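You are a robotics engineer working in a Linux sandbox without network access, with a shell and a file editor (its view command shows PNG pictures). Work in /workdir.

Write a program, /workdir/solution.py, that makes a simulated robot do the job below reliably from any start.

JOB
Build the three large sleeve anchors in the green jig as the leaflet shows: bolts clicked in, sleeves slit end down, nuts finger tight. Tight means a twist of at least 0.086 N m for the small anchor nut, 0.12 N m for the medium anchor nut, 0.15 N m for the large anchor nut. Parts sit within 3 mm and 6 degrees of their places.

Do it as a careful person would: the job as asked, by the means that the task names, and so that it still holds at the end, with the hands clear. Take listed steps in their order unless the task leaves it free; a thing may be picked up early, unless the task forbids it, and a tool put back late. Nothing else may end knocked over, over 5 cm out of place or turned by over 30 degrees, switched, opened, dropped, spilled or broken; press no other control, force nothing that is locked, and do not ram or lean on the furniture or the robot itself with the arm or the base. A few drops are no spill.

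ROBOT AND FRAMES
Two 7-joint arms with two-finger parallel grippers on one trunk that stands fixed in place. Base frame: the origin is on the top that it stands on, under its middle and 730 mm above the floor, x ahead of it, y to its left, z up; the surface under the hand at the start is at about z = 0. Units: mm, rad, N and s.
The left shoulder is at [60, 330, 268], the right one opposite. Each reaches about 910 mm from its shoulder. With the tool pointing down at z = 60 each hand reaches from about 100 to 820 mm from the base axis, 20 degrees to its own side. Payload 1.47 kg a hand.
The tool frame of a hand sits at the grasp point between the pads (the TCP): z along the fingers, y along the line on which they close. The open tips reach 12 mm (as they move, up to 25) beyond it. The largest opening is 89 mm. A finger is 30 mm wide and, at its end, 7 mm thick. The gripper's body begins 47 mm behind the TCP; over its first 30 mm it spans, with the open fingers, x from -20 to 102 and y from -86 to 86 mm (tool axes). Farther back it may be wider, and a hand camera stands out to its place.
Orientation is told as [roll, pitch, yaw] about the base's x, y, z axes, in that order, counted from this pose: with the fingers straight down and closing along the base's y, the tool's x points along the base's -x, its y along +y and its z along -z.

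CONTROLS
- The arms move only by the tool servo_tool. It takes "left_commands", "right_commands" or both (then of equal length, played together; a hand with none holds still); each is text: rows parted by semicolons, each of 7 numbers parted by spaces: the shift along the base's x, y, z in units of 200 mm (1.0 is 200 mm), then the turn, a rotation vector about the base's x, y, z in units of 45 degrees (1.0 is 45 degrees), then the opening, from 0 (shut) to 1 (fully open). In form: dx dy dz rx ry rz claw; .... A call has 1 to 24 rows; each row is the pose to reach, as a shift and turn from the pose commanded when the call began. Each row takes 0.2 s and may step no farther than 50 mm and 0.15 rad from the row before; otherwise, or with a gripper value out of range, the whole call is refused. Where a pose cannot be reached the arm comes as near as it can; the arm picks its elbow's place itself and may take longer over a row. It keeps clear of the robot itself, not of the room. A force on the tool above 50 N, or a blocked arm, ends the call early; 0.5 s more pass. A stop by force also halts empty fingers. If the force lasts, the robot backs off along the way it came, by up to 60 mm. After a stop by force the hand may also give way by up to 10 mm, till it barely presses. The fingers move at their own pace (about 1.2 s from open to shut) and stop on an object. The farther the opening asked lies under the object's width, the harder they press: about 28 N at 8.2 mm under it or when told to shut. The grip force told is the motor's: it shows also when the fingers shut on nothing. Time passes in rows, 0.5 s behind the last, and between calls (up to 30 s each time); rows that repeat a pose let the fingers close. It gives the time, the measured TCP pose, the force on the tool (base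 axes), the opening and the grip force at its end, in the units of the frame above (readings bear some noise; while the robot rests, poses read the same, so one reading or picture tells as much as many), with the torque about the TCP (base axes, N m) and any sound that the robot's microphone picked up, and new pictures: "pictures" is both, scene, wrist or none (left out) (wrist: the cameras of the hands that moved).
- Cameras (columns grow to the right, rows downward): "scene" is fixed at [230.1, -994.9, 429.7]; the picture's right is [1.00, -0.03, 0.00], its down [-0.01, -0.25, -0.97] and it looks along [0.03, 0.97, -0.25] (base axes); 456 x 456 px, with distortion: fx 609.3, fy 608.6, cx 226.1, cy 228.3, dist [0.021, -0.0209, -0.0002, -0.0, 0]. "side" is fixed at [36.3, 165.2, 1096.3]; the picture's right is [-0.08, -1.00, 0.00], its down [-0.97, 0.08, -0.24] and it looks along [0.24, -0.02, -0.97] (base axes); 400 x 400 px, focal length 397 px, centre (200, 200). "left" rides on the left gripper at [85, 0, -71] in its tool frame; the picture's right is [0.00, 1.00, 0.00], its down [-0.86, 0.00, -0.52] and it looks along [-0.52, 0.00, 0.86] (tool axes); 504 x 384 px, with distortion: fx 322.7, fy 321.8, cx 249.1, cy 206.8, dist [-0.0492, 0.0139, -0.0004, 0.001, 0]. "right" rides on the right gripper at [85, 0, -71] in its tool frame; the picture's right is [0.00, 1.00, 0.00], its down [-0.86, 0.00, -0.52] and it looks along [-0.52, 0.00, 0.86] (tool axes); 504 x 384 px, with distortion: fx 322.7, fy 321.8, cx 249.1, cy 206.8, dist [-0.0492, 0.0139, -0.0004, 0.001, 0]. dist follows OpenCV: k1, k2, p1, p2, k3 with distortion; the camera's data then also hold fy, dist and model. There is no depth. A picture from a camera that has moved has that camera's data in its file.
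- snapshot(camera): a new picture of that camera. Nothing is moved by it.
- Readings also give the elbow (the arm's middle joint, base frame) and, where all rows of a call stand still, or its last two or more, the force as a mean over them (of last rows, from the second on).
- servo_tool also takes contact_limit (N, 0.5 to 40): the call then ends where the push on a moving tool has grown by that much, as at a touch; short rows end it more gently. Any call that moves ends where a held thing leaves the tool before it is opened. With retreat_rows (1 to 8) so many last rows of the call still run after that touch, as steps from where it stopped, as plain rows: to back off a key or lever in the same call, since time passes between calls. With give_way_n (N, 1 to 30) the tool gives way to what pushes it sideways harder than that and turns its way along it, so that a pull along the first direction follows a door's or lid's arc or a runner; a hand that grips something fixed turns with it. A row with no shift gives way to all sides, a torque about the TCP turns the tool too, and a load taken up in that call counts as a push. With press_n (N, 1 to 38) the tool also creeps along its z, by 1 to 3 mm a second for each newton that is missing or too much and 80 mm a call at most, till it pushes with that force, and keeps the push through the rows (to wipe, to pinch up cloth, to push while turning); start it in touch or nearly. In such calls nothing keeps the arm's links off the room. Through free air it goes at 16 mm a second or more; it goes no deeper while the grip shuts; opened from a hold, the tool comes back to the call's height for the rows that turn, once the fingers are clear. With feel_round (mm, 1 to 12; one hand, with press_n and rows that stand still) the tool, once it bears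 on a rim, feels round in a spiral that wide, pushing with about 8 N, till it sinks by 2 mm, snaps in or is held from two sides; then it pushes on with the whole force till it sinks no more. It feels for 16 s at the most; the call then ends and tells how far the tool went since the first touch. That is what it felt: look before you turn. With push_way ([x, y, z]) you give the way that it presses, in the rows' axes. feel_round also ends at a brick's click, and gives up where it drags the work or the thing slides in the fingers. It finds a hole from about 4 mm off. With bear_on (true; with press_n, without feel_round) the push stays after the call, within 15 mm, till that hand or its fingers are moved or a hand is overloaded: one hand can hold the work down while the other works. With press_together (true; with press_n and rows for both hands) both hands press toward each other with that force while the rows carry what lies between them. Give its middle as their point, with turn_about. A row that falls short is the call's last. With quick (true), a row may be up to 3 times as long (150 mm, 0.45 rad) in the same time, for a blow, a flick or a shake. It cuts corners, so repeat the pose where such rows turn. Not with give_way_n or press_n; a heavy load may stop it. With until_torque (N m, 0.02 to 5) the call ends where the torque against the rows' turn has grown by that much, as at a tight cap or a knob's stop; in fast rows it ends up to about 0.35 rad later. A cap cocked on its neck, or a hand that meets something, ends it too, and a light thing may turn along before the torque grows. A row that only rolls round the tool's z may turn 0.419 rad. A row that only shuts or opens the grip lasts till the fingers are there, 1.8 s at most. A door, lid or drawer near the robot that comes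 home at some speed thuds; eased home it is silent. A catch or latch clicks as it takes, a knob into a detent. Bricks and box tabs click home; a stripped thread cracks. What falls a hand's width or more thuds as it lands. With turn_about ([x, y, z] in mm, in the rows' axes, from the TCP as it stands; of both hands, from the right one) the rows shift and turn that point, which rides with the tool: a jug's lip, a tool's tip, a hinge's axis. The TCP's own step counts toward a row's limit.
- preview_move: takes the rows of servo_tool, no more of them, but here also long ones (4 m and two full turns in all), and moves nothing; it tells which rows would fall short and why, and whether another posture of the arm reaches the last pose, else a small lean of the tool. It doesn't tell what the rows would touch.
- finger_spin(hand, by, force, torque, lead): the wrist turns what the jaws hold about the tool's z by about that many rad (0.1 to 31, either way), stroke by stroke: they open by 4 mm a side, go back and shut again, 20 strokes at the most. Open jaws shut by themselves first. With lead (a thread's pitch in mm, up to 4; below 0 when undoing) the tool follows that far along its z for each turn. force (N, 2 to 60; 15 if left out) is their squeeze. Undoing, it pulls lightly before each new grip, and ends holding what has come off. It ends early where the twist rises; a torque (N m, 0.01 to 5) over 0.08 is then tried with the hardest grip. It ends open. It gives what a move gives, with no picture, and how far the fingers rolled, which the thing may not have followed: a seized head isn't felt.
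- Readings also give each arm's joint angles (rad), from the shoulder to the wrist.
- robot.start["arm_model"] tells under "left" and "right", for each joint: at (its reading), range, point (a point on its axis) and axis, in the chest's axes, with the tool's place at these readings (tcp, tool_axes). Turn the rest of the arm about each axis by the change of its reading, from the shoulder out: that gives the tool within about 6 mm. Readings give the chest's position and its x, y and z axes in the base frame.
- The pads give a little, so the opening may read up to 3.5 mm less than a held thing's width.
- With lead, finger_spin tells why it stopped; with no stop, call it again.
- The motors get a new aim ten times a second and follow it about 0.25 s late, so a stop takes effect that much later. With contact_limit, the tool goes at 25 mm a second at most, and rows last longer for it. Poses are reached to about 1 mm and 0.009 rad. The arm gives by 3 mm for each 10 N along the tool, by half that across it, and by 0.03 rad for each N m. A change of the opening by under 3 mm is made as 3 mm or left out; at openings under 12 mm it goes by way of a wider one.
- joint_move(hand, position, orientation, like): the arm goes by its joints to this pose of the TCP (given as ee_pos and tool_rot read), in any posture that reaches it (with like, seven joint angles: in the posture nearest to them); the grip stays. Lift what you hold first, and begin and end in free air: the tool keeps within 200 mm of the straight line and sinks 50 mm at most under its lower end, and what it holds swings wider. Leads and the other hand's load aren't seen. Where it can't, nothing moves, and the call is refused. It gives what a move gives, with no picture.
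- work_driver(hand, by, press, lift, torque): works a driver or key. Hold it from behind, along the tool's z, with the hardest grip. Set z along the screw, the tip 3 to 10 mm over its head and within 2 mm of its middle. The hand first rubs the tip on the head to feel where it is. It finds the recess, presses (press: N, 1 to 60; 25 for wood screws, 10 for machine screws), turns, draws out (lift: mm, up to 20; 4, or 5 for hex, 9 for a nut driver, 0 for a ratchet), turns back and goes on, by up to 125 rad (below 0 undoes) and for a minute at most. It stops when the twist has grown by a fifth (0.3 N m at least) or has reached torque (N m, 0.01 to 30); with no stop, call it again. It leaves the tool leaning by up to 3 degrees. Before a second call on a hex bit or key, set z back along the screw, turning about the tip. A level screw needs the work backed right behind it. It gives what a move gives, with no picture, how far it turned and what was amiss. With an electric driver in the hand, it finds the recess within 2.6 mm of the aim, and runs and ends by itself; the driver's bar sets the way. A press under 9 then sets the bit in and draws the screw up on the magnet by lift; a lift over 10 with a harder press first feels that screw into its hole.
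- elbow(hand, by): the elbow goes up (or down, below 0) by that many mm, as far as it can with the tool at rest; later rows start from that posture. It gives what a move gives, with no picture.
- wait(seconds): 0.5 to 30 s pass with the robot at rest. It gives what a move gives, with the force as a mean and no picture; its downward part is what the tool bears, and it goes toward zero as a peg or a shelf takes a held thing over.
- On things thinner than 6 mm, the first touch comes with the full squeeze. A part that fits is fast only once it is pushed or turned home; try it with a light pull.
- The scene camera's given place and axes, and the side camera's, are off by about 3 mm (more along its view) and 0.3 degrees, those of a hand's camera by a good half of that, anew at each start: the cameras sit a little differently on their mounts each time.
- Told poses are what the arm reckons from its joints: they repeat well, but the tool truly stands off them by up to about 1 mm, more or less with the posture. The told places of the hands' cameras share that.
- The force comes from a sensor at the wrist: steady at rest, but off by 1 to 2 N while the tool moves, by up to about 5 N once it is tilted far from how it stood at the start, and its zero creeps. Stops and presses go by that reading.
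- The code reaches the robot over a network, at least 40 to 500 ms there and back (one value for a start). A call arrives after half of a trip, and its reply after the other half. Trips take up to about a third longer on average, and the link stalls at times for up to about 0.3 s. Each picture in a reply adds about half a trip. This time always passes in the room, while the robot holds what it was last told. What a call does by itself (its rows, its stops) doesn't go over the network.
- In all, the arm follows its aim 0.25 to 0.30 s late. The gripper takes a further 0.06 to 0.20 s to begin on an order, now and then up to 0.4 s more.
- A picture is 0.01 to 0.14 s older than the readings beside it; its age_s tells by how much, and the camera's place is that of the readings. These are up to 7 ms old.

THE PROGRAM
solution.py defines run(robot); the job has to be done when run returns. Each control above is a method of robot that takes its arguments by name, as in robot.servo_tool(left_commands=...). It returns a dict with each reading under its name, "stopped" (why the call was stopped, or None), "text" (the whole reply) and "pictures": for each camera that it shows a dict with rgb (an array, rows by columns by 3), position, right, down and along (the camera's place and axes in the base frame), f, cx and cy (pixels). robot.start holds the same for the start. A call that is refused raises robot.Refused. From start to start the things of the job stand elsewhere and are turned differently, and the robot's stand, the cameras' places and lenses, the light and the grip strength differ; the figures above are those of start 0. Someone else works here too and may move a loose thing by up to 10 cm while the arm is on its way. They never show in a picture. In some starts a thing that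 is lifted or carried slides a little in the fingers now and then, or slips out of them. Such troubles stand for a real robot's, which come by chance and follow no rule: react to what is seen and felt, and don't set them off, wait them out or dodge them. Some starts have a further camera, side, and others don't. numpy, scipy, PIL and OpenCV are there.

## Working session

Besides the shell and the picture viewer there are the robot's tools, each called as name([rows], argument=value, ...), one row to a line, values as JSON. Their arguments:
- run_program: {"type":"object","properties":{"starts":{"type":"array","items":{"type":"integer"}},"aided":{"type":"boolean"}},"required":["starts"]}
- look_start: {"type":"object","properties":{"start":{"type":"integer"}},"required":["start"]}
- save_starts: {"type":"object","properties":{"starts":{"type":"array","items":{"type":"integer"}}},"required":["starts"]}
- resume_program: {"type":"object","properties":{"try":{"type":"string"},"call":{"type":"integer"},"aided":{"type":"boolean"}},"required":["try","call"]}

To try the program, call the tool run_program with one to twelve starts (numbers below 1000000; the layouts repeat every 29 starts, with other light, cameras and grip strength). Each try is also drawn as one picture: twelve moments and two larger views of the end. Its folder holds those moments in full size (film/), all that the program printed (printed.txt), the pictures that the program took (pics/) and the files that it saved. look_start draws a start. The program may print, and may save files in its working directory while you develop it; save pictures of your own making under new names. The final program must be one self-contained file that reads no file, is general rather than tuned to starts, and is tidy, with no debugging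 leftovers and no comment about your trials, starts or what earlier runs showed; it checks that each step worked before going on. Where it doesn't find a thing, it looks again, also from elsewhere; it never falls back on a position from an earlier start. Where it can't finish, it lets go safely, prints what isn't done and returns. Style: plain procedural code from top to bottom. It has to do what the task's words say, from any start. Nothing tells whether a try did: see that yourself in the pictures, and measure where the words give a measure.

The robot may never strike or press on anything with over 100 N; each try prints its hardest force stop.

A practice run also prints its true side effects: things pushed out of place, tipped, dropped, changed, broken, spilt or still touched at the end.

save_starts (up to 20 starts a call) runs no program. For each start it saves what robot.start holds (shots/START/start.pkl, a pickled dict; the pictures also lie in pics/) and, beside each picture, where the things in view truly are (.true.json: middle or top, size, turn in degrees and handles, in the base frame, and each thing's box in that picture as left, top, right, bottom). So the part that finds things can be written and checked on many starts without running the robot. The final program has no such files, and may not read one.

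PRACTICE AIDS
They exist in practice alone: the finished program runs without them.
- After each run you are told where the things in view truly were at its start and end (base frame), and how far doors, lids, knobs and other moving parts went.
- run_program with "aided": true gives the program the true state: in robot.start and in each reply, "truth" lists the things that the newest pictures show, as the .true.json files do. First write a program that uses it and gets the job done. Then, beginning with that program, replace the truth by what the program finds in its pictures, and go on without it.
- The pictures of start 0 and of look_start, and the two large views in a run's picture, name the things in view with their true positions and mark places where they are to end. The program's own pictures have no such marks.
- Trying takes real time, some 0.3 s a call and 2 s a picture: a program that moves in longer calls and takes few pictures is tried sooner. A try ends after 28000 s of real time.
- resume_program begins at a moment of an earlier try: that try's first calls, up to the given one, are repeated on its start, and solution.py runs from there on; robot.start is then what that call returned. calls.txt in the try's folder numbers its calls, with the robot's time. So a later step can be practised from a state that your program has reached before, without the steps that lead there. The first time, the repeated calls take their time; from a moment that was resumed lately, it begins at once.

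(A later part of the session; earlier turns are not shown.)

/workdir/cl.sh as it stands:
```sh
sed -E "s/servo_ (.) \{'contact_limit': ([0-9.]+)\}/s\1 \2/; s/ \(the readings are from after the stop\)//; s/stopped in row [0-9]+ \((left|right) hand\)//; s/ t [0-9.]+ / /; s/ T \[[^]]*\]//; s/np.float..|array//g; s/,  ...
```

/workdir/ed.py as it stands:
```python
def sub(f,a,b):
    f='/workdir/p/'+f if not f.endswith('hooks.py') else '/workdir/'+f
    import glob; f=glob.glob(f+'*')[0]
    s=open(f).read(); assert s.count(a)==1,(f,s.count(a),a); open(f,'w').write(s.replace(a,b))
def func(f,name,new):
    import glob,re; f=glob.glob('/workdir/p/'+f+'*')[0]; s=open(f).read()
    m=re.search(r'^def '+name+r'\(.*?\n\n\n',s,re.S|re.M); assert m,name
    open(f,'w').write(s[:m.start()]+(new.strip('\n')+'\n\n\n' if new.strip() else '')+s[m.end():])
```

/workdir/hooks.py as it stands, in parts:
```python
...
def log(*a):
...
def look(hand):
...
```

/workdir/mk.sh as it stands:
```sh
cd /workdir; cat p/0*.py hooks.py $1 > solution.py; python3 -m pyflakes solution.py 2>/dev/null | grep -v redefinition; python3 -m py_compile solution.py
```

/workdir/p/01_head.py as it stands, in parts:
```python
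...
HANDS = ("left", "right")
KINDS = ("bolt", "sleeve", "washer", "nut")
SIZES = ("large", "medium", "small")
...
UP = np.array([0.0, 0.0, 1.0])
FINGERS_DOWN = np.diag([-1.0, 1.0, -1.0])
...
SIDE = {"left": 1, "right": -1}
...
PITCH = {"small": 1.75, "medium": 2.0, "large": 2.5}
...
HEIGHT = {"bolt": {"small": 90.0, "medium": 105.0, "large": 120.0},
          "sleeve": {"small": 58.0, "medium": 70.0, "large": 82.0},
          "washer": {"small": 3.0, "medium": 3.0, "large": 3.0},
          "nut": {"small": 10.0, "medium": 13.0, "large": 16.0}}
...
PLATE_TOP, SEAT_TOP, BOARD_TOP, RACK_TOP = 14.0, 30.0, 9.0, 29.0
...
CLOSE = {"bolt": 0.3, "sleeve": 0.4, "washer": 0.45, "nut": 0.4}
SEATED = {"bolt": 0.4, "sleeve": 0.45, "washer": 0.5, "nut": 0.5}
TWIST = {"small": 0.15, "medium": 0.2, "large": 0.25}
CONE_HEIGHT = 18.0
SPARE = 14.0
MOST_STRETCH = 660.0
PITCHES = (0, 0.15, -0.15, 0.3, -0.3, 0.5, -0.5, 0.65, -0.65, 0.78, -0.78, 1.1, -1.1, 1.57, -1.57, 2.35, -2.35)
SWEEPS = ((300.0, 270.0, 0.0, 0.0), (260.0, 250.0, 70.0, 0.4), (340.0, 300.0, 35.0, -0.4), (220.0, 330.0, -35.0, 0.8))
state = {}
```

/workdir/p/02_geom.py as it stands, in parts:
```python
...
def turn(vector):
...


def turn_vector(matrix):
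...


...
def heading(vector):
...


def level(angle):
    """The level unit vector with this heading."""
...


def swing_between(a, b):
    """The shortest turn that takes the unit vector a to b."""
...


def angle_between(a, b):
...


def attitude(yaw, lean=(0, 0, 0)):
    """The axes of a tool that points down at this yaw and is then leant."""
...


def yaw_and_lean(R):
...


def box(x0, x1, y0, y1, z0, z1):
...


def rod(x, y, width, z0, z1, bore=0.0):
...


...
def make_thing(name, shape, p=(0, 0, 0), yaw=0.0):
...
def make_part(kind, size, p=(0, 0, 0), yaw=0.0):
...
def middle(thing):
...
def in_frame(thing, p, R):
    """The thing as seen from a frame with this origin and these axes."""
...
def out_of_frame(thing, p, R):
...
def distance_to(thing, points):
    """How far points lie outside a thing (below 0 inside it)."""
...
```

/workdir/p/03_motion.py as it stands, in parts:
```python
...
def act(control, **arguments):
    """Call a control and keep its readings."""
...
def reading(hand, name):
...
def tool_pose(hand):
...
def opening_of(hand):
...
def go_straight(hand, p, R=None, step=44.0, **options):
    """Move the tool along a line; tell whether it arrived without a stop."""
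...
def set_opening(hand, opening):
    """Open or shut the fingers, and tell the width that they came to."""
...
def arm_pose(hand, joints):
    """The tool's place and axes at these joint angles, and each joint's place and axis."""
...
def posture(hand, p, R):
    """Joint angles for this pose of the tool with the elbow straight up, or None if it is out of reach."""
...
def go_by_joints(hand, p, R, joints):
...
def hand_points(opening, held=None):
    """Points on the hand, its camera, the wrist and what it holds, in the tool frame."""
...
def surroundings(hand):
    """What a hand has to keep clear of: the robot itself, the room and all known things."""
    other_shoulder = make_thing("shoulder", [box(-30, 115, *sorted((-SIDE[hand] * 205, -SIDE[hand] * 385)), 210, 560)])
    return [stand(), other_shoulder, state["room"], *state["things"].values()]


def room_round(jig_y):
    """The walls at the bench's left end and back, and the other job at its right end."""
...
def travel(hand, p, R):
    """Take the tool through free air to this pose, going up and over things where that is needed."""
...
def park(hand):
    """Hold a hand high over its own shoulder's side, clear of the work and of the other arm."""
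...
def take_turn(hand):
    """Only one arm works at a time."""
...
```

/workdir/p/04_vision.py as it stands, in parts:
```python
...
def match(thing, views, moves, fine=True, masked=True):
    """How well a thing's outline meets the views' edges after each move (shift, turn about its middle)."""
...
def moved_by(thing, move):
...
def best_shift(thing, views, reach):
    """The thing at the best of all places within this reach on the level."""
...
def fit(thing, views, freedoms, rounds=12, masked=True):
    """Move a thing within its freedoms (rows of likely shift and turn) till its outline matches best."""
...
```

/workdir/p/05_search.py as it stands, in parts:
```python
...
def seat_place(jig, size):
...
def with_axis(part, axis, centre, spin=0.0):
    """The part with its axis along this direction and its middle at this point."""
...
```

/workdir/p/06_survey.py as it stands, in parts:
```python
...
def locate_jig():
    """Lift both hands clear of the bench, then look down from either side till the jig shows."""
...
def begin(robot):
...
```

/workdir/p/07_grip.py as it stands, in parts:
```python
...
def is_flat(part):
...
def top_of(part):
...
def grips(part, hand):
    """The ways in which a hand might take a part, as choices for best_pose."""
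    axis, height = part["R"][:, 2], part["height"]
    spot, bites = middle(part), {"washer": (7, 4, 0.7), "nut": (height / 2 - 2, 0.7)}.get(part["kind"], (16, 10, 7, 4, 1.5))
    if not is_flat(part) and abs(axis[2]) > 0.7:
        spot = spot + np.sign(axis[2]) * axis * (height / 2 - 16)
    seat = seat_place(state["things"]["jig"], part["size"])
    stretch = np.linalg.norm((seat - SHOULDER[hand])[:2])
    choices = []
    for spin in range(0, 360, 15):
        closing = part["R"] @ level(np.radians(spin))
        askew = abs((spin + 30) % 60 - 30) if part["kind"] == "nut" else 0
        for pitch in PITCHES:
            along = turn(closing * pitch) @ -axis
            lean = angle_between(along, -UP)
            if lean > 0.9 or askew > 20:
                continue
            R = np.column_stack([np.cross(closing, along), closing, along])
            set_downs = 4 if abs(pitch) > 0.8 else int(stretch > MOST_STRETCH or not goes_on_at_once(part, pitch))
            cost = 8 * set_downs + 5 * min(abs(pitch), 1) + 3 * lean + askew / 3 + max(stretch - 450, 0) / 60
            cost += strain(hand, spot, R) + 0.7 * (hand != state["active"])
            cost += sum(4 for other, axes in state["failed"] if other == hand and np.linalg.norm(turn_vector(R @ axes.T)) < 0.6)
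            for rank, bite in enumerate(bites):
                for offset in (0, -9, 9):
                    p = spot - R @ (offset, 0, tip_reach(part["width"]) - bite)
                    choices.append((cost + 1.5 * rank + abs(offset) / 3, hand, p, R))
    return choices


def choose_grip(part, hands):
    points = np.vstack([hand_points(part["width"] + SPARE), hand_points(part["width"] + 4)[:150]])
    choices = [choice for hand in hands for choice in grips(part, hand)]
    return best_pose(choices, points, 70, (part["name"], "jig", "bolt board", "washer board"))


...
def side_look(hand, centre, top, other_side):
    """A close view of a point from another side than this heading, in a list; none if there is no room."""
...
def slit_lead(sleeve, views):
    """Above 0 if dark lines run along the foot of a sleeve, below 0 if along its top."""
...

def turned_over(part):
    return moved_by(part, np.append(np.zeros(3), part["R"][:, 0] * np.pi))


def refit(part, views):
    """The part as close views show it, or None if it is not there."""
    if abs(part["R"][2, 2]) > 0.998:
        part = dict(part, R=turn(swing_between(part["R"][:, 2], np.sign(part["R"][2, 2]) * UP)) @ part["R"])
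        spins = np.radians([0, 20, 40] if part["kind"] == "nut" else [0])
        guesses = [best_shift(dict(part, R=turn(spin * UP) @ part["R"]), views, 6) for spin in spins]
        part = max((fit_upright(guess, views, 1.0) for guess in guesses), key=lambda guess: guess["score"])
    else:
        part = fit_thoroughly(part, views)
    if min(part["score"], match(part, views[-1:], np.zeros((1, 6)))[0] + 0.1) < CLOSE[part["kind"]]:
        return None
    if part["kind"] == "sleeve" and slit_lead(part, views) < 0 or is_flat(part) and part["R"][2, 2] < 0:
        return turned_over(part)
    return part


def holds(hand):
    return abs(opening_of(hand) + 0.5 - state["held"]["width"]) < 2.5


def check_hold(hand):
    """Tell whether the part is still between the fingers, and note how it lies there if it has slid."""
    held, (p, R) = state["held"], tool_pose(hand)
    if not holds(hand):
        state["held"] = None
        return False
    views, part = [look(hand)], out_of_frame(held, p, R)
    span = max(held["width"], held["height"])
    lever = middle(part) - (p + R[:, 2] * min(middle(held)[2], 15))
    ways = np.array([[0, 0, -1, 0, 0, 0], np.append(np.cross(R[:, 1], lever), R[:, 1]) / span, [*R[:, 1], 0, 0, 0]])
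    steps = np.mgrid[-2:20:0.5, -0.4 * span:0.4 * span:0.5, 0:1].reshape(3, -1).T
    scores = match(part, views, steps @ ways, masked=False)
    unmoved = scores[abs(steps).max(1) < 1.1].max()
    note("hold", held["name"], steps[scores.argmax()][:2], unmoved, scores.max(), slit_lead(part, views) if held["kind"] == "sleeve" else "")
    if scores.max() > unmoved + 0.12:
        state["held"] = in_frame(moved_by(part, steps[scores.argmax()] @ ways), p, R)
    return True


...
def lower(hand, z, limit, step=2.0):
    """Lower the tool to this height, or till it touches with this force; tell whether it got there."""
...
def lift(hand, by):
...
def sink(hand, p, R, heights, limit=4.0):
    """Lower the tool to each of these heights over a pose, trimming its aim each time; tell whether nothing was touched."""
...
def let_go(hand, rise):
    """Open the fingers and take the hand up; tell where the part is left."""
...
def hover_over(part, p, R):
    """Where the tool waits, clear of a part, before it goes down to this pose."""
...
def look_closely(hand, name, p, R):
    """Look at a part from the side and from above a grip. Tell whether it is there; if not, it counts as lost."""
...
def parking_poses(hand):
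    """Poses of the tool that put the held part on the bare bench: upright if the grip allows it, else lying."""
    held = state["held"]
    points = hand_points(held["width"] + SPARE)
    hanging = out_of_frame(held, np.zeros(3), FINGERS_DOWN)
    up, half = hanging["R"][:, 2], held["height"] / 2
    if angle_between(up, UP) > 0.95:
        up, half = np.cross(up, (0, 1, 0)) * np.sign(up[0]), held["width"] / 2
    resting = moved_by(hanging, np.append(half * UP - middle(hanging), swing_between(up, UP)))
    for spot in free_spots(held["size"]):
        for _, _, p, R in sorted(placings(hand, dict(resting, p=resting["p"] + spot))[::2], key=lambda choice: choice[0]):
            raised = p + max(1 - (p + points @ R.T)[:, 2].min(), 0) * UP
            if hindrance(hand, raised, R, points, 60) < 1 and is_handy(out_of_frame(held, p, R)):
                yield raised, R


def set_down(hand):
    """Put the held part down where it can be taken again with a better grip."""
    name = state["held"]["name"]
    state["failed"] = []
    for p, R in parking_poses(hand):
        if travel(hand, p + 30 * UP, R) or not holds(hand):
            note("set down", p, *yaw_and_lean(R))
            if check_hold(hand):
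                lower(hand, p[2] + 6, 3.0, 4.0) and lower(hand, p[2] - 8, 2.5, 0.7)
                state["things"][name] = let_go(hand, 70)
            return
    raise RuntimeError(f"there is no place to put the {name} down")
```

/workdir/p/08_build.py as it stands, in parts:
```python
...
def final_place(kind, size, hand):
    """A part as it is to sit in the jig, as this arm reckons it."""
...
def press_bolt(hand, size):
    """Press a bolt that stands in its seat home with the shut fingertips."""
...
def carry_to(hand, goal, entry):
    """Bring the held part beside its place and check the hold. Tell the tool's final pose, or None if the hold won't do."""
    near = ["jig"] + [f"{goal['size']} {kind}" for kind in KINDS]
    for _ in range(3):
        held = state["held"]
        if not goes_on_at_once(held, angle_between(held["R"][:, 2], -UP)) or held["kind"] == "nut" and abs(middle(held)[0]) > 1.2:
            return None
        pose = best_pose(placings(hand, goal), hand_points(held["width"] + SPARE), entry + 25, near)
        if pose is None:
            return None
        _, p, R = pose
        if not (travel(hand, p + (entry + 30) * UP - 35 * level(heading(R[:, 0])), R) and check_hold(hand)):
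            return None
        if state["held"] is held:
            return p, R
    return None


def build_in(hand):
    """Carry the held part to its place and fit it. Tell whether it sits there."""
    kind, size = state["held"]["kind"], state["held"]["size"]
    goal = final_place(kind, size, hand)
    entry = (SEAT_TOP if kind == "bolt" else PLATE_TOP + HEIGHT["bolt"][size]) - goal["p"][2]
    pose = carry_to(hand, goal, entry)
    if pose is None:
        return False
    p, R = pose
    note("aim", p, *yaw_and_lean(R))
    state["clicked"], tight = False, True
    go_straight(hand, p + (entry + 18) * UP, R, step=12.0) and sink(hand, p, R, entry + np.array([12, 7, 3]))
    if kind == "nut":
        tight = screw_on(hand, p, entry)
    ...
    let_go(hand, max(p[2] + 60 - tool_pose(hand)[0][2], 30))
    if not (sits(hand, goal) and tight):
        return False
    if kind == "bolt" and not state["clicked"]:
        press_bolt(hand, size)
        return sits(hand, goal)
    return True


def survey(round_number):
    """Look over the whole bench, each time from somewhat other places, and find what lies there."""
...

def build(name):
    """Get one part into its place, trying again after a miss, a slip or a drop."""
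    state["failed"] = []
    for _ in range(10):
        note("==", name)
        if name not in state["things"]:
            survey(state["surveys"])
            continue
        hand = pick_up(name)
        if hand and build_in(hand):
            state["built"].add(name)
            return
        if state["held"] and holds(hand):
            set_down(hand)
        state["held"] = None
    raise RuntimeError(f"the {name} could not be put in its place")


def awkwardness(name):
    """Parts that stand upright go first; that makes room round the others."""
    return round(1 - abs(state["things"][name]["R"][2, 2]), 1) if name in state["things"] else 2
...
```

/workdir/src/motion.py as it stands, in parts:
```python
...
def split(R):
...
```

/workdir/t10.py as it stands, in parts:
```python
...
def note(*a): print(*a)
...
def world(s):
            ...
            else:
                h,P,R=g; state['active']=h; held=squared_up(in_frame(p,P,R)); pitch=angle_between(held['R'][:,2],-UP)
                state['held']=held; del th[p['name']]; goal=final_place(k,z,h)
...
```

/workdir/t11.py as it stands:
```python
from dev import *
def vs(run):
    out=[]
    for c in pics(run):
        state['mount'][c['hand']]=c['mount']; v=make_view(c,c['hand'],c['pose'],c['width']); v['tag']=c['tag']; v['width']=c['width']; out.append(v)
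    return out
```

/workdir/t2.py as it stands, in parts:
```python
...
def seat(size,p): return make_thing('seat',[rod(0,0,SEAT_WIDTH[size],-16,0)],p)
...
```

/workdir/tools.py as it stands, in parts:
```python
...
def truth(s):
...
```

```bash
cd /workdir && grep -E "^refit|^grip|MISSED|^hold|set down|NO G" runs/017_start20/log.txt | grep -A1 -E "nut" | sh cl.sh | cut -c1-130; grep -B8 -A1 LOST runs/017_start25/log.txt | sh cl.sh | cut -c1-130;  grep "refit small nut" runs/017_start25/log.txt; grep -B8 LOST runs/017_start20/log.txt | sh cl.sh | cut -c1-130
```

```text
refit large nut [100.35,7.34,-0.1] LOST
refit large nut [157.92,6.48,-0.13] [157.88,6.87,-0.51] 1.0 1.21
grip left [157.88,6.87,26.44] 1.14 [0.0,-0.0,0.0]
hold large nut [0.0,-1.0] 0.83 0.83 
refit small nut [418.92,-28.09,-0.23] [418.89,-27.81,-0.75] 1.0 1.13
grip left [418.89,-27.81,26.61] -0.26 [0.0,-0.0,0.0]
hold small nut [1.5,-1.1] 0.83 0.87 
refit medium nut [151.88,-222.67,6.25] [151.12,-222.88,5.98] 0.88 0.91
grip right [140.19,-219.3,36.33] -2.26 [-0.44,-0.09,0.0]
--
refit medium nut [151.12,-222.88,5.98] [151.18,-223.05,5.82] 0.89 0.93
grip right [140.45,-219.49,36.23] -2.27 [-0.44,-0.08,0.0]
--
refit medium nut [151.18,-223.05,5.82] [150.97,-222.7,5.89] 0.89 0.92
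grip right [140.17,-219.27,36.29] -2.25 [-0.44,-0.09,0.0]
--
refit medium nut [150.97,-222.7,5.89] [151.07,-222.98,5.83] 0.89 0.93
grip right [140.26,-219.37,36.21] -2.23 [-0.45,-0.09,0.0]
--
refit medium nut [151.07,-222.98,5.83] [151.03,-223.46,6.23] 0.89 0.9
grip right [140.95,-220.09,36.89] -2.29 [-0.43,-0.05,0.0]
--
refit medium nut [151.03,-223.46,6.23] [151.25,-224.15,5.64] 0.89 0.91
grip right [140.96,-221.12,36.26] -2.33 [-0.41,-0.05,0.0]
--
refit medium nut [151.25,-224.15,5.64] [151.27,-224.2,6.45] 0.9 0.97
grip right [141.54,-219.78,37.09] 0.8 [-0.45,-0.02,0.0]
--
hold medium nut [4.5,2.4] 0.38 0.71 
NO GRIP [170.41,22.17,-5.09] [-0.0,-0.1,0.99]
refit medium nut [170.69,21.8,-0.05] [170.23,22.39,-0.65] 1.0 1.19
grip left [170.23,22.39,26.63] 1.57 [0.0,-0.0,0.0]
hold medium nut [0.0,-1.1] 0.79 0.79 
sits medium nut [-0.03,0.17,0.82] 0.71
== small nut
 #389 joint_ r [459.4,-330.2,718.8] [-0.002,1.002,-3.14] F [-0.2,0.3,0.3] w 36.5 0.1
 #390 servo_ l [460.1,329.8,718.0] [0.0,1.002,3.14] F [0.4,-0.7,1.2] w 32.9 0.0
 #391 joint_ l [356.6,-19.1,69.6] [0.005,0.002,-1.304] F [0.1,0.0,-0.1] w 32.9 0.0
 pic 82 small nut
 #393 joint_ l [356.6,-18.8,60.1] [-0.002,-0.002,1.576] F [0.1,0.0,-0.1] w 32.9 0.2
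 pic 83 small nut
refit small nut [356.75,-18.98,0.24] LOST
== small nut
refit small nut [356.75, -18.98, 0.24] LOST
refit small nut [324.82, 52.44, -0.16] [324.55, 53.01, 0.06] 1.0 1.1
sits small washer [-0.16,0.62,0.28] 0.81
== large nut
 #306 servo_ r [290.4,104.4,164.3] [-0.002,0.0,0.784] F [-0.6,0.2,0.0] w 44.5 0.0
 #307 joint_ r [132.8,-87.6,126.1] [0.0,0.0,1.904] F [-0.7,0.4,-0.2] w 44.5 0.0
 pic 69 large nut
 #309 joint_ r [235.2,-185.1,226.7] [-0.002,-0.004,1.904] F [-0.9,0.5,-0.8] w 44.5 0.1
 #310 joint_ r [107.4,7.4,68.2] [-0.003,-0.3,-3.07] F [-0.8,0.0,-0.3] w 44.5 0.1
 pic 70 large nut
refit large nut [100.35,7.34,-0.1] LOST
```

```bash
cd /workdir && cat > ex.py <<'E'
def run(robot):
    begin(robot); h='left'; state['opening'][h]=0
    log(reading(h,'joint angles'))
    p,R=np.array([390,210.56,161.2]),attitude(1.57)
    j=posture(h,p,R); j0=reading(h,'joint angles')
    log(go_by_joints(h,p,R,j))
    for t in np.linspace(0,1,9)[1:]:
        jj=j0+(j-j0)*t; a,b=arm_pose(h,jj)[:2]
        log(t,jj,go_by_joints(h,a,b,jj),reading(h,'joint angles'))
E
sh mk.sh ex.py; sed -n '438,444p' runs/017_start8/calls.txt | cut -c1-150
```

```text
438 1276.2 s servo_tool
439 1278.3 s servo_tool
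440 1280.1 s servo_tool
441 1282.1 s servo_tool
442 1295.0 s joint_move
443 1295.4 s snapshot
444 1298.0 s servo_tool
```

resume_program(try="017_start8", call=441)

```text
start 8: the program ran to its end; ended at 1295 s after 9 calls; force stops 0; side effects: sa nut medium is still touched; picture: runs/018_start8/film.png
truly, at the start (base frame, mm): small slit sleeve middle [473.0, 428.0, 29.0], turned -78.0 degrees; small anchor washer middle [289.0, -121.0, 19.0], turned -54.0 degrees; medium slit sleeve middle [240.0, 370.0, 10.0], turned -112.0 degrees; medium anchor washer middle [211.0, -14.0, 19.0], turned -54.0 degrees; large slit sleeve middle [213.0, 332.0, 41.0], turned 27.0 degrees; large anchor washer middle [250.0, -67.0, 19.0], turned -54.0 degrees; small cone bolt middle [262.0, 488.0, 54.0], turned -69.0 degrees; small anchor nut middle [369.0, 112.0, 5.0], turned 5.0 degrees; medium cone bolt middle [222.0, 590.0, 62.0], turned -69.0 degrees; medium anchor nut middle [175.0, 15.0, 12.0], turned 121.0 degrees; large cone bolt middle [242.0, 539.0, 69.0], turned -69.0 degrees; large anchor nut middle [394.0, -199.0, 8.0], turned 27.0 degrees; sleeve anchor leaflet middle [555.0, 114.0, 133.0], turned -88.0 degrees; nut and washer board middle [222.0, -88.0, 11.0], turned -54.0 degrees; bolt and sleeve board middle [210.0, 526.0, 15.0], turned -69.0 degrees
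truly, at the end (base frame, mm): small slit sleeve middle [290.0, 305.0, 61.0], turned -94.0 degrees; small anchor washer middle [290.0, 305.0, 92.0], turned 6.0 degrees; medium slit sleeve middle [290.0, 220.0, 67.0], turned -159.0 degrees; medium anchor washer middle [290.0, 219.0, 104.0], turned -21.0 degrees; large slit sleeve middle [290.0, 135.0, 73.0], turned -32.0 degrees; large anchor washer middle [289.0, 135.0, 116.0], turned -39.0 degrees; small cone bolt middle [290.0, 305.0, 59.0], turned -99.0 degrees; small anchor nut middle [290.0, 305.0, 98.0], turned 178.0 degrees; medium cone bolt middle [290.0, 220.0, 67.0], turned -150.0 degrees; medium anchor nut middle [390.0, 220.0, 137.0], turned 120.0 degrees; large cone bolt middle [290.0, 135.0, 74.0], turned -167.0 degrees; large anchor nut middle [290.0, 135.0, 125.0], turned 96.0 degrees; sleeve anchor leaflet middle [555.0, 114.0, 133.0], turned -88.0 degrees; nut and washer board middle [222.0, -88.0, 11.0], turned -54.0 degrees; bolt and sleeve board middle [209.0, 526.0, 15.0], turned -69.0 degrees
```

```bash
cd /workdir && sh cl.sh < runs/018_start8/log.txt | cut -c1-220
```

```text
[0.94,-0.35,0.11,2.9,-1.87,0.01,1.38]
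 REFUSED joint_move [390.0,210.56,161.2] it found no way there; nothing moved
False
 #2 joint_ l [233.5,12.1,119.4] [-0.494,0.434,1.517] F [-0.8,0.2,0.6] w 24.1 27.5
0.12 [0.87,-0.34,0.1,2.86,-1.64,0.12,1.06] True [0.83,-0.35,0.13,2.86,-1.63,0.11,1.05]
 #3 joint_ l [297.1,26.2,137.5] [-0.592,0.333,1.557] F [-0.6,0.3,1.0] w 24.1 27.9
0.25 [0.79,-0.34,0.08,2.82,-1.4,0.23,0.73] True [0.78,-0.34,0.09,2.82,-1.41,0.22,0.73]
 #4 joint_ l [349.7,58.7,150.2] [-0.619,0.202,1.632] F [-0.5,0.8,0.5] w 24.1 27.7
0.38 [0.72,-0.33,0.07,2.77,-1.17,0.34,0.4] True [0.72,-0.33,0.06,2.78,-1.17,0.34,0.4]
 #5 joint_ l [386.0,100.6,156.9] [-0.583,0.068,1.695] F [-0.3,0.5,0.6] w 24.1 27.8
0.5 [0.64,-0.33,0.06,2.73,-0.94,0.45,0.08] True [0.64,-0.33,0.06,2.74,-0.94,0.45,0.08]
 #6 joint_ l [404.9,143.0,159.5] [-0.487,-0.049,1.731] F [-0.7,0.4,0.6] w 24.1 28.3
0.62 [0.57,-0.32,0.04,2.69,-0.7,0.56,-0.25] True [0.55,-0.33,0.06,2.69,-0.7,0.56,-0.25]
 #7 joint_ l [408.9,179.8,158.6] [-0.33,-0.114,1.719] F [-0.2,0.3,0.7] w 24.1 27.9
0.75 [0.5,-0.32,0.03,2.65,-0.47,0.67,-0.57] True [0.49,-0.32,0.03,2.65,-0.46,0.67,-0.58]
 #8 joint_ l [401.7,203.1,158.7] [-0.155,-0.103,1.653] F [-0.1,0.4,0.8] w 24.1 27.6
0.88 [0.42,-0.32,0.01,2.61,-0.23,0.78,-0.9] True [0.42,-0.32,0.01,2.6,-0.23,0.78,-0.9]
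 #9 joint_ l [390.0,210.5,161.1] [0.0,0.002,1.569] F [-0.4,0.5,0.3] w 24.1 28.1
1.0 [0.35,-0.31,0.0,2.56,0.0,0.89,-1.22] True [0.35,-0.31,0.0,2.56,0.0,0.89,-1.23]
```

```bash
cd /workdir && cat > t13.py <<'E'
from t10 import *
from t11 import vs
import re
for run in sys.argv[1:]:
    V=vs(run); out=[]; lastpics=[]
    for l in open(run+'/log.txt'):
        w=l.split()
        if w and w[0]=='pic': lastpics=(lastpics+[int(w[1])])[-2:]
        if w and w[0]=='sits' and w[2]=='sleeve':
            aim=[V[i] for i in lastpics]; size=w[1]
            c=aim[0]['tool'][0]
            g=make_part('sleeve',size,(0,0,32.0))
            g['p'][:2]=np.array(seat)[:2]
            g=fit(best_shift(g,aim,8),aim,np.diag([1,1,1,0,0,0]))
            out.append('jig %s %.2f/%.2f'%(size[0],slit_lead(g,aim[:1]),slit_lead(g,aim[1:])))
        if w and w[0]=='aim': seat=eval(re.search(r'\[.*?\]',l)[0]); 
        if w and w[0]=='refit' and w[2]=='sleeve' and 'LOST' not in l:
            a=re.findall(r'\[.*?\]',l); p=np.array(eval(a[1])); rz=float(w[-2])
            if rz>0.99:
                g=make_part('sleeve',w[1],p); out.append('up %s %.2f'%(w[1][0],slit_lead(g,[V[i] for i in lastpics])))
            else: out.append('lying(%.2f)'%rz)
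    print(run[-8:],'; '.join(out),flush=True)
E
python3 t13.py runs/017_start{2,6,7,8,13,15,18,20,25}; python3 - <<'E'
from tools import *
for s in range(29):
    T=truth(s); print(s,[ (k[:8]+k.split()[-1][:3],round(v['tilt'])) for k,v in T.items() if v.get('tilt',0)>3 and 'leaflet' not in k],end='; ')
E
```

```text
7_start2 up l 0.39; jig l 0.39/-0.00; up m 0.75; jig m 0.47/0.43; up s 0.33; up s 0.52; jig s 0.62/0.22
7_start6 up l 0.39; jig l 0.33/0.25; up s 0.39; jig s 0.43/0.36; lying(-0.01); lying(-0.01); up m 0.38; jig m 0.14/0.23
7_start7 up l 0.57; jig l 0.43/0.15; up m 0.68; jig m 0.11/0.16; up s 0.56; jig s 0.67/0.40
7_start8 up l 0.39; jig l 0.30/0.30; up s 0.40; jig s 0.16/0.09; lying(-0.01); lying(-0.01); up m 0.32; jig m 0.43/0.20
_start13 up m 0.88; jig m 0.21/0.43; up s 0.49; jig s 0.52/0.70; lying(-0.00); up l 0.46; jig l 0.17/0.33
_start15 up l 0.37; jig l 0.21/0.40; up s 0.23; jig s 0.45/0.25; lying(-0.00); up m 0.24; jig m 0.19/0.13
_start18 up l 0.39; jig l 0.33/0.45; up m 0.53; jig m -0.03/0.36; lying(0.00); lying(0.00); up s 0.36; jig s 0.24/0.21
_start20 up l 0.34; jig l 0.43/0.57; up m 0.60; jig m 0.59/0.16; up s 0.56; jig s 0.37/0.49
_start25 up l 0.38; jig l 0.77/0.38; up m 0.52; jig m 0.10/0.11; up s 0.40; jig s 0.47/0.37
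0 [('large annut', 27)]; 1 []; 2 [('medium anut', 26)]; 3 []; 4 []; 5 []; 6 [('medium ssle', 90)]; 7 []; 8 [('medium ssle', 90), ('medium anut', 35)]; 9 []; 10 []; 11 []; 12 [('large annut', 29)]; 13 [('large slsle', 90), ('medium anut', 24)]; 14 []; 15 [('medium ssle', 90)]; 16 []; 17 [('medium ssle', 90)]; 18 [('small slsle', 90)]; 19 [('small slsle', 90)]; 20 [('medium anut', 28)]; 21 []; 22 []; 23 []; 24 []; 25 []; 26 []; 27 [('large annut', 20)]; 28 [('large annut', 20)]; 
```

```bash
cd /workdir && grep -hE "finger|^nut on|^spun" runs/017_start{2,6}/log.txt | sh cl.sh | cut -c1-330 | head -24
```

```text
nut on [-0.24,0.02,-5.06]
 #381 finger r {'by': 12.0,'lead': 2.5,'torque': 0.25} [290.0,-164.6,151.4] [0.009,-0.01,1.087] F [-0.2,-0.5,0.6] w 45.2 0.1 fingers rolled: 12.008 strokes: 5
spun [-0.34,-0.58,7.04] None
 #383 finger r {'by': 12.0,'lead': 2.5,'torque': 0.25} [290.3,-164.3,146.2] [0.019,-0.005,1.651] F [0.0,-0.3,0.4] w 45.2 0.1 fingers rolled: 12.008 strokes: 5
spun [-0.04,-0.28,1.84] None
 #385 finger r {'by': 12.0,'lead': 2.5,'torque': 0.25} [290.3,-164.1,145.5] [0.002,0.002,3.068] F [0.4,0.0,0.6] w 45.2 0.1 fingers rolled: 1.484 strokes: 3 stopped: the twist at the wrist rose to the torque asked for
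spun [-0.04,-0.08,1.14] the twist at the wrist rose to the torque asked for
nut on [-0.07,0.39,-0.5]
 #410 finger r {'by': 12.0,'lead': 1.75,'torque': 0.15} [289.9,6.2,127.3] [0.019,0.009,1.611] F [0.5,0.3,0.3] w 29.3 0.0 fingers rolled: 12.008 strokes: 5
spun [0.03,0.19,7.6] None
 #412 finger r {'by': 12.0,'lead': 1.75,'torque': 0.15} [289.8,5.9,123.0] [0.011,0.004,2.171] F [0.0,-0.7,0.3] w 29.3 0.1 fingers rolled: 12.008 strokes: 5
spun [-0.07,-0.11,3.3] None
 #414 finger r {'by': 12.0,'lead': 1.75,'torque': 0.15} [289.5,5.7,119.2] [-0.01,0.005,2.739] F [0.4,-0.2,0.6] w 29.3 0.0 fingers rolled: 12.008 strokes: 5
spun [-0.37,-0.31,-0.5] None
 #416 finger r {'by': 12.0,'lead': 1.75,'torque': 0.15} [289.7,5.4,119.1] [-0.004,0.0,-1.546] F [0.3,-0.3,-0.1] w 29.3 0.0 fingers rolled: 1.082 strokes: 3 stopped: the twist at the wrist rose to the torque asked for
spun [-0.17,-0.61,-0.6] the twist at the wrist rose to the torque asked for
nut on [-0.25,-0.24,-1.54]
 #462 finger r {'by': 12.0,'lead': 2.0,'torque': 0.2} [289.2,-79.4,141.3] [-0.016,-0.009,1.338] F [0.4,-0.6,0.2] w 36.4 0.1 fingers rolled: 12.008 strokes: 5
spun [-0.65,-0.14,8.77] None
 #464 finger r {'by': 12.0,'lead': 2.0,'torque': 0.2} [289.6,-78.5,136.8] [-0.007,-0.012,1.902] F [0.2,-0.5,0.3] w 37.2 0.2 fingers rolled: 12.008 strokes: 5
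spun [-0.25,0.76,4.27] None
 #466 finger r {'by': 12.0,'lead': 2.0,'torque': 0.2} [289.9,-78.9,133.0] [0.009,-0.019,2.463] F [0.1,-0.4,0.7] w 36.4 0.2 fingers rolled: 12.008 strokes: 5
spun [0.05,0.36,0.47] None
 #468 finger r {'by': 12.0,'lead': 2.0,'torque': 0.2} [289.6,-79.1,132.4] [0.0,0.003,0.583] F [0.1,-0.3,0.5] w 36.4 0.2 fingers rolled: 1.1 strokes: 3 stopped: the twist at the wrist rose to the torque asked for
```

```bash
cd /workdir && cat > t12.py <<'E'
from t10 import *
import re
th=world(19)
R=Rotation.from_euler('xyz',[-0.192,-0.019,-1.944]).as_matrix()@FINGERS_DOWN
p=np.array([184.0,339.1,44.7]); body=p+hand_points(30.5)@R.T
for t in surroundings('right')[:2]:
    d=distance_to(t,body); print(t['name'],d.min(),body[d.argmin()],hand_points(30.5)[d.argmin()])
j=posture('right',p,R); print(j, np.round(arm_pose('right',j)[2]))
E
python3 t12.py; grep -h "out of reach" runs/01[67]*/log.txt | sh cl.sh | sed -E 's/F \[.*hand out of reach,approached as far as the arm can//' | cut -c1-200 | awk 'NR%3==0' | head -20
```

```text
stand 23.283230142032522 [130.3562285  341.45862167  78.43122274] [-18.         -56.25       -23.08571429]
shoulder 28.958444252969702 [143.02183932 296.07046662 202.69465847] [ -58.    -52.   -149.75]
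[1.33079169 0.94533976 0.         1.16353523 0.22445888 1.03697412
 0.02016837] [[  60. -330.  268.]
 [  60. -330.  268.]
 [ 117.  -99.  440.]
 [ 124.  -69.  397.]
 [ 203.  255.  288.]
 [ 203.  255.  288.]
 [ 212.  331.  192.]]
 #280 sr 4.0 [183.7,339.5,46.3] [-0.19,-0.021,-1.942] : row 3 (row 3: the arm would meet the robot's body; short by 4.0 mm and 0.0 rad)
 #292 sr 4.0 [184.3,339.6,46.1] [-0.192,-0.007,-1.948] : row 2 (row 2: the arm would meet the robot's body; short by 5.0 mm and 0.0 rad)
 #313 sr 4.0 [183.7,339.8,46.1] [-0.185,-0.025,-1.939] : row 3 (row 3: the arm would meet the robot's body; short by 4.0 mm and 0.0 rad)
 #325 sr 4.0 [184.5,339.4,44.7] [-0.182,-0.028,-1.944] : row 2 (row 2: the arm would meet the robot's body; short by 5.0 mm and 0.0 rad)
```

```bash
cd /workdir && cat > t14.py <<'E'
from t10 import *
from t11 import vs
import re
def judge(goal,views,entry):
    spins=np.radians([0,20,40] if goal['kind']=='nut' else [0])
    home=max((fit(dict(goal,R=turn(spin*UP)),views,np.diag([1,1,1,0,0,0.2*(goal['kind']=='nut')])) for spin in spins),key=lambda p:p['score'])
    moves=np.array([[0,0,z,0,0,0] for z in np.arange(5,entry+2,0.5)])
    g=[dict(goal,R=turn(spin*UP)) for spin in spins]
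    g=[moved_by(q,moves[match(q,views,moves).argmax()]) for q in g]
    up=max((fit(q,views,np.diag([1,1,1,0.05,0.05,0.2*(goal['kind']=='nut')])) for q in g),key=lambda p:p['score'])
    return home['score'],np.linalg.norm(home['p']-goal['p']),up['score'],up['p'][2]-goal['p'][2]
res={}
for run in sys.argv[1:]:
    V=vs(run); last=[]
    for l in open(run+'/log.txt'):
        w=l.split()
        if not w: continue
        if w[0]=='pic': last=(last+[int(w[1])])[-2:]
        if w[0]=='aim': seat=np.array(eval(re.search(r'\[.*?\]',l)[0])); aimR=eval(re.findall(r'\[.*?\]',l)[1])
        if w[0]=='sits' and np.linalg.norm(aimR)<0.01:
            size,kind=w[1:3]; views=[V[i] for i in last]
            for k,tag in ((kind,'present'),)+(((KINDS[KINDS.index(kind)+1],'absent'),) if kind!='nut' else ()):
                foot=PLATE_TOP+sum([CONE_HEIGHT,HEIGHT['sleeve'][size],3][:KINDS.index(k)])
                goal=make_part(k,size,(*seat[:2],foot)); entry=(SEAT_TOP if k=='bolt' else PLATE_TOP+HEIGHT['bolt'][size])-foot
                res.setdefault((k,tag),[]).append(judge(goal,views,entry))
for k,v in sorted(res.items()):
    v=np.array(v); print(k,len(v),'home',np.round(np.percentile(v[:,0],[0,10,50,90,100]),2),'off',np.round(np.percentile(v[:,1],[50,100]),1),'up',np.round(np.percentile(v[:,2],[0,50,90,100]),2),'home-up min',np.round((v[:,0]-v[:,2]).min(),2))
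E
time python3 t14.py runs/017_start{2,6,7,8,13,15,18,20,25}
```

```text
('bolt', 'present') 27 home [0.65 0.67 0.77 0.8  0.81] off [0.7 1.6] up [0.45 0.64 0.71 0.81] home-up min -0.01
('nut', 'absent') 24 home [0.28 0.3  0.35 0.41 0.44] off [2.  4.5] up [0.15 0.19 0.22 0.35] home-up min 0.03
('nut', 'present') 22 home [0.65 0.68 0.75 0.83 0.86] off [0.5 1.3] up [0.49 0.62 0.81 0.85] home-up min -0.02
('sleeve', 'absent') 27 home [0.2  0.21 0.24 0.28 0.29] off [0.8 1.4] up [0.26 0.37 0.4  0.42] home-up min -0.17
('sleeve', 'present') 18 home [0.63 0.66 0.7  0.75 0.76] off [1.1 1.7] up [0.49 0.62 0.71 0.76] home-up min -0.01
('washer', 'absent') 18 home [0.12 0.12 0.15 0.29 0.34] off [2.4 4.4] up [0.36 0.39 0.42 0.43] home-up min -0.3
('washer', 'present') 24 home [0.65 0.68 0.73 0.82 0.86] off [1.1 2. ] up [0.63 0.72 0.82 0.86] home-up min -0.02
real	0m40.977s
user	0m39.081s
sys	0m2.227s
```

```bash
cd /workdir && cp -r p p_017 && cat > e1.py <<'E'
from ed import *
func('03','go_by_joints','''
def go_by_joints(hand, p, R, joints, splits=3):
    """Go to a pose by the joints; where the arm finds no way, lead it there by halves."""
    orientation = Rotation.from_matrix(R @ FINGERS_DOWN).as_euler("xyz")
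    try:
        reply = act("joint_move", hand=hand, position=p.tolist(), orientation=orientation.tolist(), like=joints.tolist())
    except state["robot"].Refused:
        half = (reading(hand, "joint angles") + joints) / 2
        stops = ((*arm_pose(hand, half)[:2], half), (p, R, joints))
        return splits > 0 and all(go_by_joints(hand, *stop, splits - 1) for stop in stops)
    return not reply["stopped"] and np.linalg.norm(tool_pose(hand)[0] - p) < 5
''')
sub('03','''    other_shoulder = make_thing("shoulder", [box(-30, 115, *sorted((-SIDE[hand] * 205, -SIDE[hand] * 385)), 210, 560)])
''','''    side = -SIDE[hand]
    other_shoulder = make_thing("shoulder", [box(-30, 125, *sorted((side * 205, side * 385)), 200, 560), rod(60, side * 330, 135, 0, 200)])
''')
sub('07','''{"washer": (7, 4, 0.7), "nut": (height / 2 - 2, 0.7)}''','''{"washer": (7, 4, 0.7), "nut": (height / 2 - 2, 0.7, -0.7)}''')
sub('07','''            cost += sum(4 for other, axes in state["failed"] if other == hand and np.linalg.norm(turn_vector(R @ axes.T)) < 0.6)
''','''            cost += 6 ** sum(other == hand and np.linalg.norm(turn_vector(R @ axes.T)) < 0.6 for other, axes in state["failed"])
''')
sub('07','for offset in (0, -9, 9):','for offset in (0, -6, 6, -10, 10):')
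sub('07','''"jig", "bolt board", "washer board"))''','''"bolt board", "washer board", *neighbours(part["size"])))''')
sub('07','''def choose_grip(''','''def neighbours(size):
    """The names of the things that the fingers must come close to at one seat."""
    return ["jig"] + [f"{size} {kind}" for kind in KINDS if f"{size} {kind}" in state["built"]]


def choose_grip(''')
func('07','turned_over','''
def turned_over(part):
    return moved_by(part, np.append(np.zeros(3), part["R"][:, 0] * np.pi))


def right_way_up(part, views):
    """A washer or nut has no wrong way up; a sleeve's foot is its slit end."""
    wrong = slit_lead(part, views) < 0 if part["kind"] == "sleeve" else is_flat(part) and part["R"][2, 2] < 0
    note("slit", part["name"], part["R"][2, 2], slit_lead(part, views)) if part["kind"] == "sleeve" else None
    return turned_over(part) if wrong else part
''')
sub('07','''    if part["kind"] == "sleeve" and slit_lead(part, views) < 0 or is_flat(part) and part["R"][2, 2] < 0:
        return turned_over(part)
    return part
''','''    sunk = max(top_of(part) - 2 * middle(part)[2], 0)
    return right_way_up(dict(part, p=part["p"] + sunk * UP), views)
''')
func('07','holds','''
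def holds(hand):
    return opening_of(hand) > 0.6 * state["held"]["width"]


def is_width_of(part, opening):
    corners = 1.155 if part["kind"] == "nut" else 1.0
    return part["width"] - 3 < opening < corners * part["width"] + 1.2
''')
sub('07','''        state["held"] = None
        return False
    views, part''','''        return False
    views, part''')
sub('07',''', scores.max(), slit_lead(part, views) if held["kind"] == "sleeve" else "")''',''', scores.max())''')
func('07','pick_up','''
def draw_off(hand):
    """Lift the held part; one that is on its bolt is first undone and then drawn over the bolt's end."""
    held = out_of_frame(state["held"], *tool_pose(hand))
    seat = seat_place(state["jig"][hand], held["size"])
    if np.linalg.norm((held["p"] - seat)[:2]) > 8:
        return lift(hand, 60)
    for _ in range(5 * (held["kind"] == "nut")):
        reply = act("finger_spin", hand=hand, by=-12.0, lead=-PITCH[held["size"]], force=40.0)
        note("undone", reply["stopped"])
        if opening_of(hand) < 1.2 * held["width"]:
            break
    rise = PLATE_TOP + HEIGHT["bolt"][held["size"]] + 25 - out_of_frame(state["held"], *tool_pose(hand))["p"][2]
    return go_straight(hand, tool_pose(hand)[0] + rise * UP, step=4.0, contact_limit=15.0)


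def pick_up(name):
    """Take a loose part and lift it. Tell the hand that took it, or None."""
    things = state["things"]
    grip = choose_grip(things[name], HANDS)
    if grip is None:
        note("NO GRIP", things[name]["p"], things[name]["R"][:, 2])
        state["failed"] = []
        del things[name]
        return None
    hand = grip[0]
    take_turn(hand)
    grip = look_closely(hand, name, *grip[1:]) and choose_grip(things[name], [hand])
    if not grip:
        return None
    (_, p, R), part = grip, things[name]
    note("grip", hand, p, *yaw_and_lean(R))
    above = hover_over(part, p, R)
    if np.linalg.norm(turn_vector(R @ tool_pose(hand)[1].T)) < 0.3 or travel(hand, above, R):
        go_straight(hand, above - 10 * UP, R, step=10.0)
        sink(hand, p, R, (15, 7, 0))
        if tool_pose(hand)[0][2] < p[2] + 2.5 and is_width_of(part, set_opening(hand, 0)):
            state["held"] = squared_up(in_frame(things.pop(name), *tool_pose(hand)), opening_of(hand))
            draw_off(hand)
            return hand
        note("MISSED", tool_pose(hand)[0] - p, opening_of(hand))
        set_opening(hand, part["width"] + SPARE)
        go_straight(hand, above, R)
    state["failed"].append((hand, R))
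    if len(state["failed"]) % 3 == 0:
        del things[name]
    return None
''')
func('07','squared_up','''
def squared_up(held, opening):
    """How a part lies in the tool's frame once the fingers have centred it; a nut may stay caught by two corners."""
    axis = held["R"][:, 2] * (1, 0, 1)
    axis /= np.linalg.norm(axis)
    R = np.column_stack([(0, 1, 0), np.cross(axis, (0, 1, 0)), axis])
    if opening > held["width"] + 1:
        R = turn(swing_between(held["R"][:, 2], axis)) @ held["R"]
    return dict(held, R=R, p=middle(held) * (1, 0, 1) - axis * held["height"] / 2, hidden_below=-1.0)


def at_rest(part, standing):
    """The part as it stands or lies on the bare bench."""
    axis, centre = part["R"][:, 2], middle(part)
    rest, half = (np.sign(axis[2]) * UP, part["height"] / 2) if standing else (level(heading(axis)), part["width"] / 2)
    return moved_by(part, np.append((half - centre[2]) * UP, swing_between(axis, rest)))
''')
sub('07','''    hanging = out_of_frame(held, np.zeros(3), FINGERS_DOWN)
    up, half = hanging["R"][:, 2], held["height"] / 2
    if angle_between(up, UP) > 0.95:
        up, half = np.cross(up, (0, 1, 0)) * np.sign(up[0]), held["width"] / 2
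    resting = moved_by(hanging, np.append(half * UP - middle(hanging), swing_between(up, UP)))
''','''    hanging = out_of_frame(held, -FINGERS_DOWN @ middle(held), FINGERS_DOWN)
    resting = at_rest(hanging, angle_between(hanging["R"][:, 2], UP) < 0.95)
''')
sub('07','''                state["things"][name] = let_go(hand, 70)
''','''                part = let_go(hand, 70)
                state["things"][name] = at_rest(part, abs(part["R"][2, 2]) > 0.7)
''')
func('08','sits','''
def sits(hand, goal, entry):
    """Look from two sides whether a part is in its place. One that is stuck higher up is noted, to be taken off again."""
    name, is_nut = goal["name"], goal["kind"] == "nut"
    state["things"][name] = goal
    top = PLATE_TOP + HEIGHT["bolt"][goal["size"]]
    views = [look(hand)] + side_look(hand, goal["p"], top, heading(tool_pose(hand)[1][:, 0]))
    rises = np.outer(np.arange(0, entry + 2, 0.5), (0, 0, 1, 0, 0, 0))
    guesses = [dict(goal, R=turn(spin * UP)) for spin in np.radians([0, 20, 40] if is_nut else [0])]
    guesses += [moved_by(guess, rises[match(guess, views, rises).argmax()]) for guess in guesses]
    seen = max((fit(guess, views, np.diag([1, 1, 1, 0, 0, 0.2 * is_nut])) for guess in guesses), key=lambda part: part["score"])
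    note("sits", name, seen["p"] - goal["p"], seen["score"])
    if seen["score"] < SEATED:
        del state["things"][name]
        return False
    state["things"][name] = seen = right_way_up(seen, views)
    return np.linalg.norm(seen["p"] - goal["p"]) < 3
''')
sub('01','SEATED = {"bolt": 0.4, "sleeve": 0.45, "washer": 0.5, "nut": 0.5}\n','')
sub('01','CONE_HEIGHT = 18.0\n','SEATED = 0.5\nCONE_HEIGHT = 18.0\n')
sub('08','''    near = ["jig"] + [f"{goal['size']} {kind}" for kind in KINDS]
''','')
sub('08','entry + 25, near)','entry + 25, neighbours(goal["size"]))')
sub('08','''    if not (sits(hand, goal) and tight):
        return False
    if kind == "bolt" and not state["clicked"]:
        press_bolt(hand, size)
        return sits(hand, goal)
    return True
''','''    if not (sits(hand, goal, entry) and tight):
        return False
    if kind == "bolt" and not state["clicked"]:
        press_bolt(hand, size)
        return sits(hand, goal, entry) and state["clicked"]
    return True
''')
func('08','build','''
def build(name):
    """Get one part into its place, trying again after a miss, a slip or a drop."""
    state["failed"] = []
    for _ in range(ATTEMPTS):
        note("==", name)
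        if name not in state["things"]:
            survey(state["surveys"])
            continue
        hand = pick_up(name)
        if hand and build_in(hand):
            state["built"].add(name)
            return
        if state["held"] and holds(hand):
            set_down(hand)
        if state["held"]:
            note("SLIPPED")
            let_go(hand, 0)
    raise RuntimeError(f"the {name} could not be put in its place")
''')
sub('01','SPARE = 14.0\n','SPARE = 14.0\nATTEMPTS = 16\n')
func('08','run','''
def withdraw():
    """Put down whatever is still held, and take the working hand away."""
    hand = state["active"]
    if state["held"]:
        lower(hand, 20.0, 3.0, 4.0)
        let_go(hand, 70)
    if hand:
        park(hand)


def run(robot):
    begin(robot)
    try:
        jig = locate_jig()
        state["things"]["jig"], state["room"] = jig, room_round(jig["p"][1])
        survey(0)
        for kind in KINDS:
            for name in sorted((f"{size} {kind}" for size in SIZES), key=awkwardness):
                build(name)
    except (RuntimeError, robot.Refused) as trouble:
        names = [f"{size} {kind}" for kind in KINDS for size in SIZES]
        print(f"Stopped: {trouble}. Not done:", ", ".join(name for name in names if name not in state["built"]))
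    withdraw()
''')
E
python3 e1.py && sed -i 's/held=squared_up(in_frame(p,P,R))/held=squared_up(in_frame(p,P,R),p["width"])/' t10.py && sh mk.sh && cat > t12.py <<'E'
from t10 import *
def show(p):
    t0=time.time(); g=choose_grip(p,HANDS)
    if g is None: print('NONE',time.time()-t0); return
    h,P,R=g; held=squared_up(in_frame(p,P,R),p['width']); print(h,np.round(P),np.round(yaw_and_lean(R)[0],2),np.round(yaw_and_lean(R)[1],2),'pitch %.2f'%angle_between(held['R'][:,2],-UP),np.round(middle(held),1),'%.1fs'%(time.time()-t0)); return g
th=world(7); p=th['small nut']; show(p)
th=world(19)
for k in list(th):
    if 'bolt' in k and 'board' not in k or k in('large sleeve','medium sleeve'): th[k]=final_place(k.split()[1],k.split()[0],'left')
for a in (0,0.8,1.6,2.4,3.14,4,4.7,5.5):
    p=th['small sleeve']=with_axis(th['small sleeve'],level(a),(185,335,8)); state['failed']=[]; show(p)
E
python3 t12.py
```

```text
left [511. -67.  30.] 0.84 [ 0.22 -0.2   0.  ] pitch 0.30 [-0.   0.  26.1] 4.6s
left [186. 335.  32.] 3.14 [-0.    0.47  0.  ] pitch 1.10 [10.   0.  21.3] 0.1s
left [189. 339.  32.] -2.35 [-0.35  0.32  0.  ] pitch 1.10 [ 6.   0.  23.8] 0.1s
right [190. 335.  31.] -1.54 [-0.01  0.23  0.  ] pitch 1.57 [ 0.   0.  23.8] 0.3s
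right [190. 329.  30.] -0.72 [ 0.55  0.55 -0.  ] pitch 2.35 [-10.    0.   21.3] 0.2s
right [195. 335.  26.] 3.14 [-0. -0.  0.] pitch 1.57 [-10.    0.   18.3] 0.4s
NONE 0.2725045680999756
right [191. 335.  31.] -1.58 [ 0.    0.25 -0.  ] pitch 1.57 [ 0.   0.  23.8] 0.4s
right [191. 329.  30.] -0.78 [ 0.56  0.56 -0.  ] pitch 0.78 [-10.    0.   21.3] 0.1s
```

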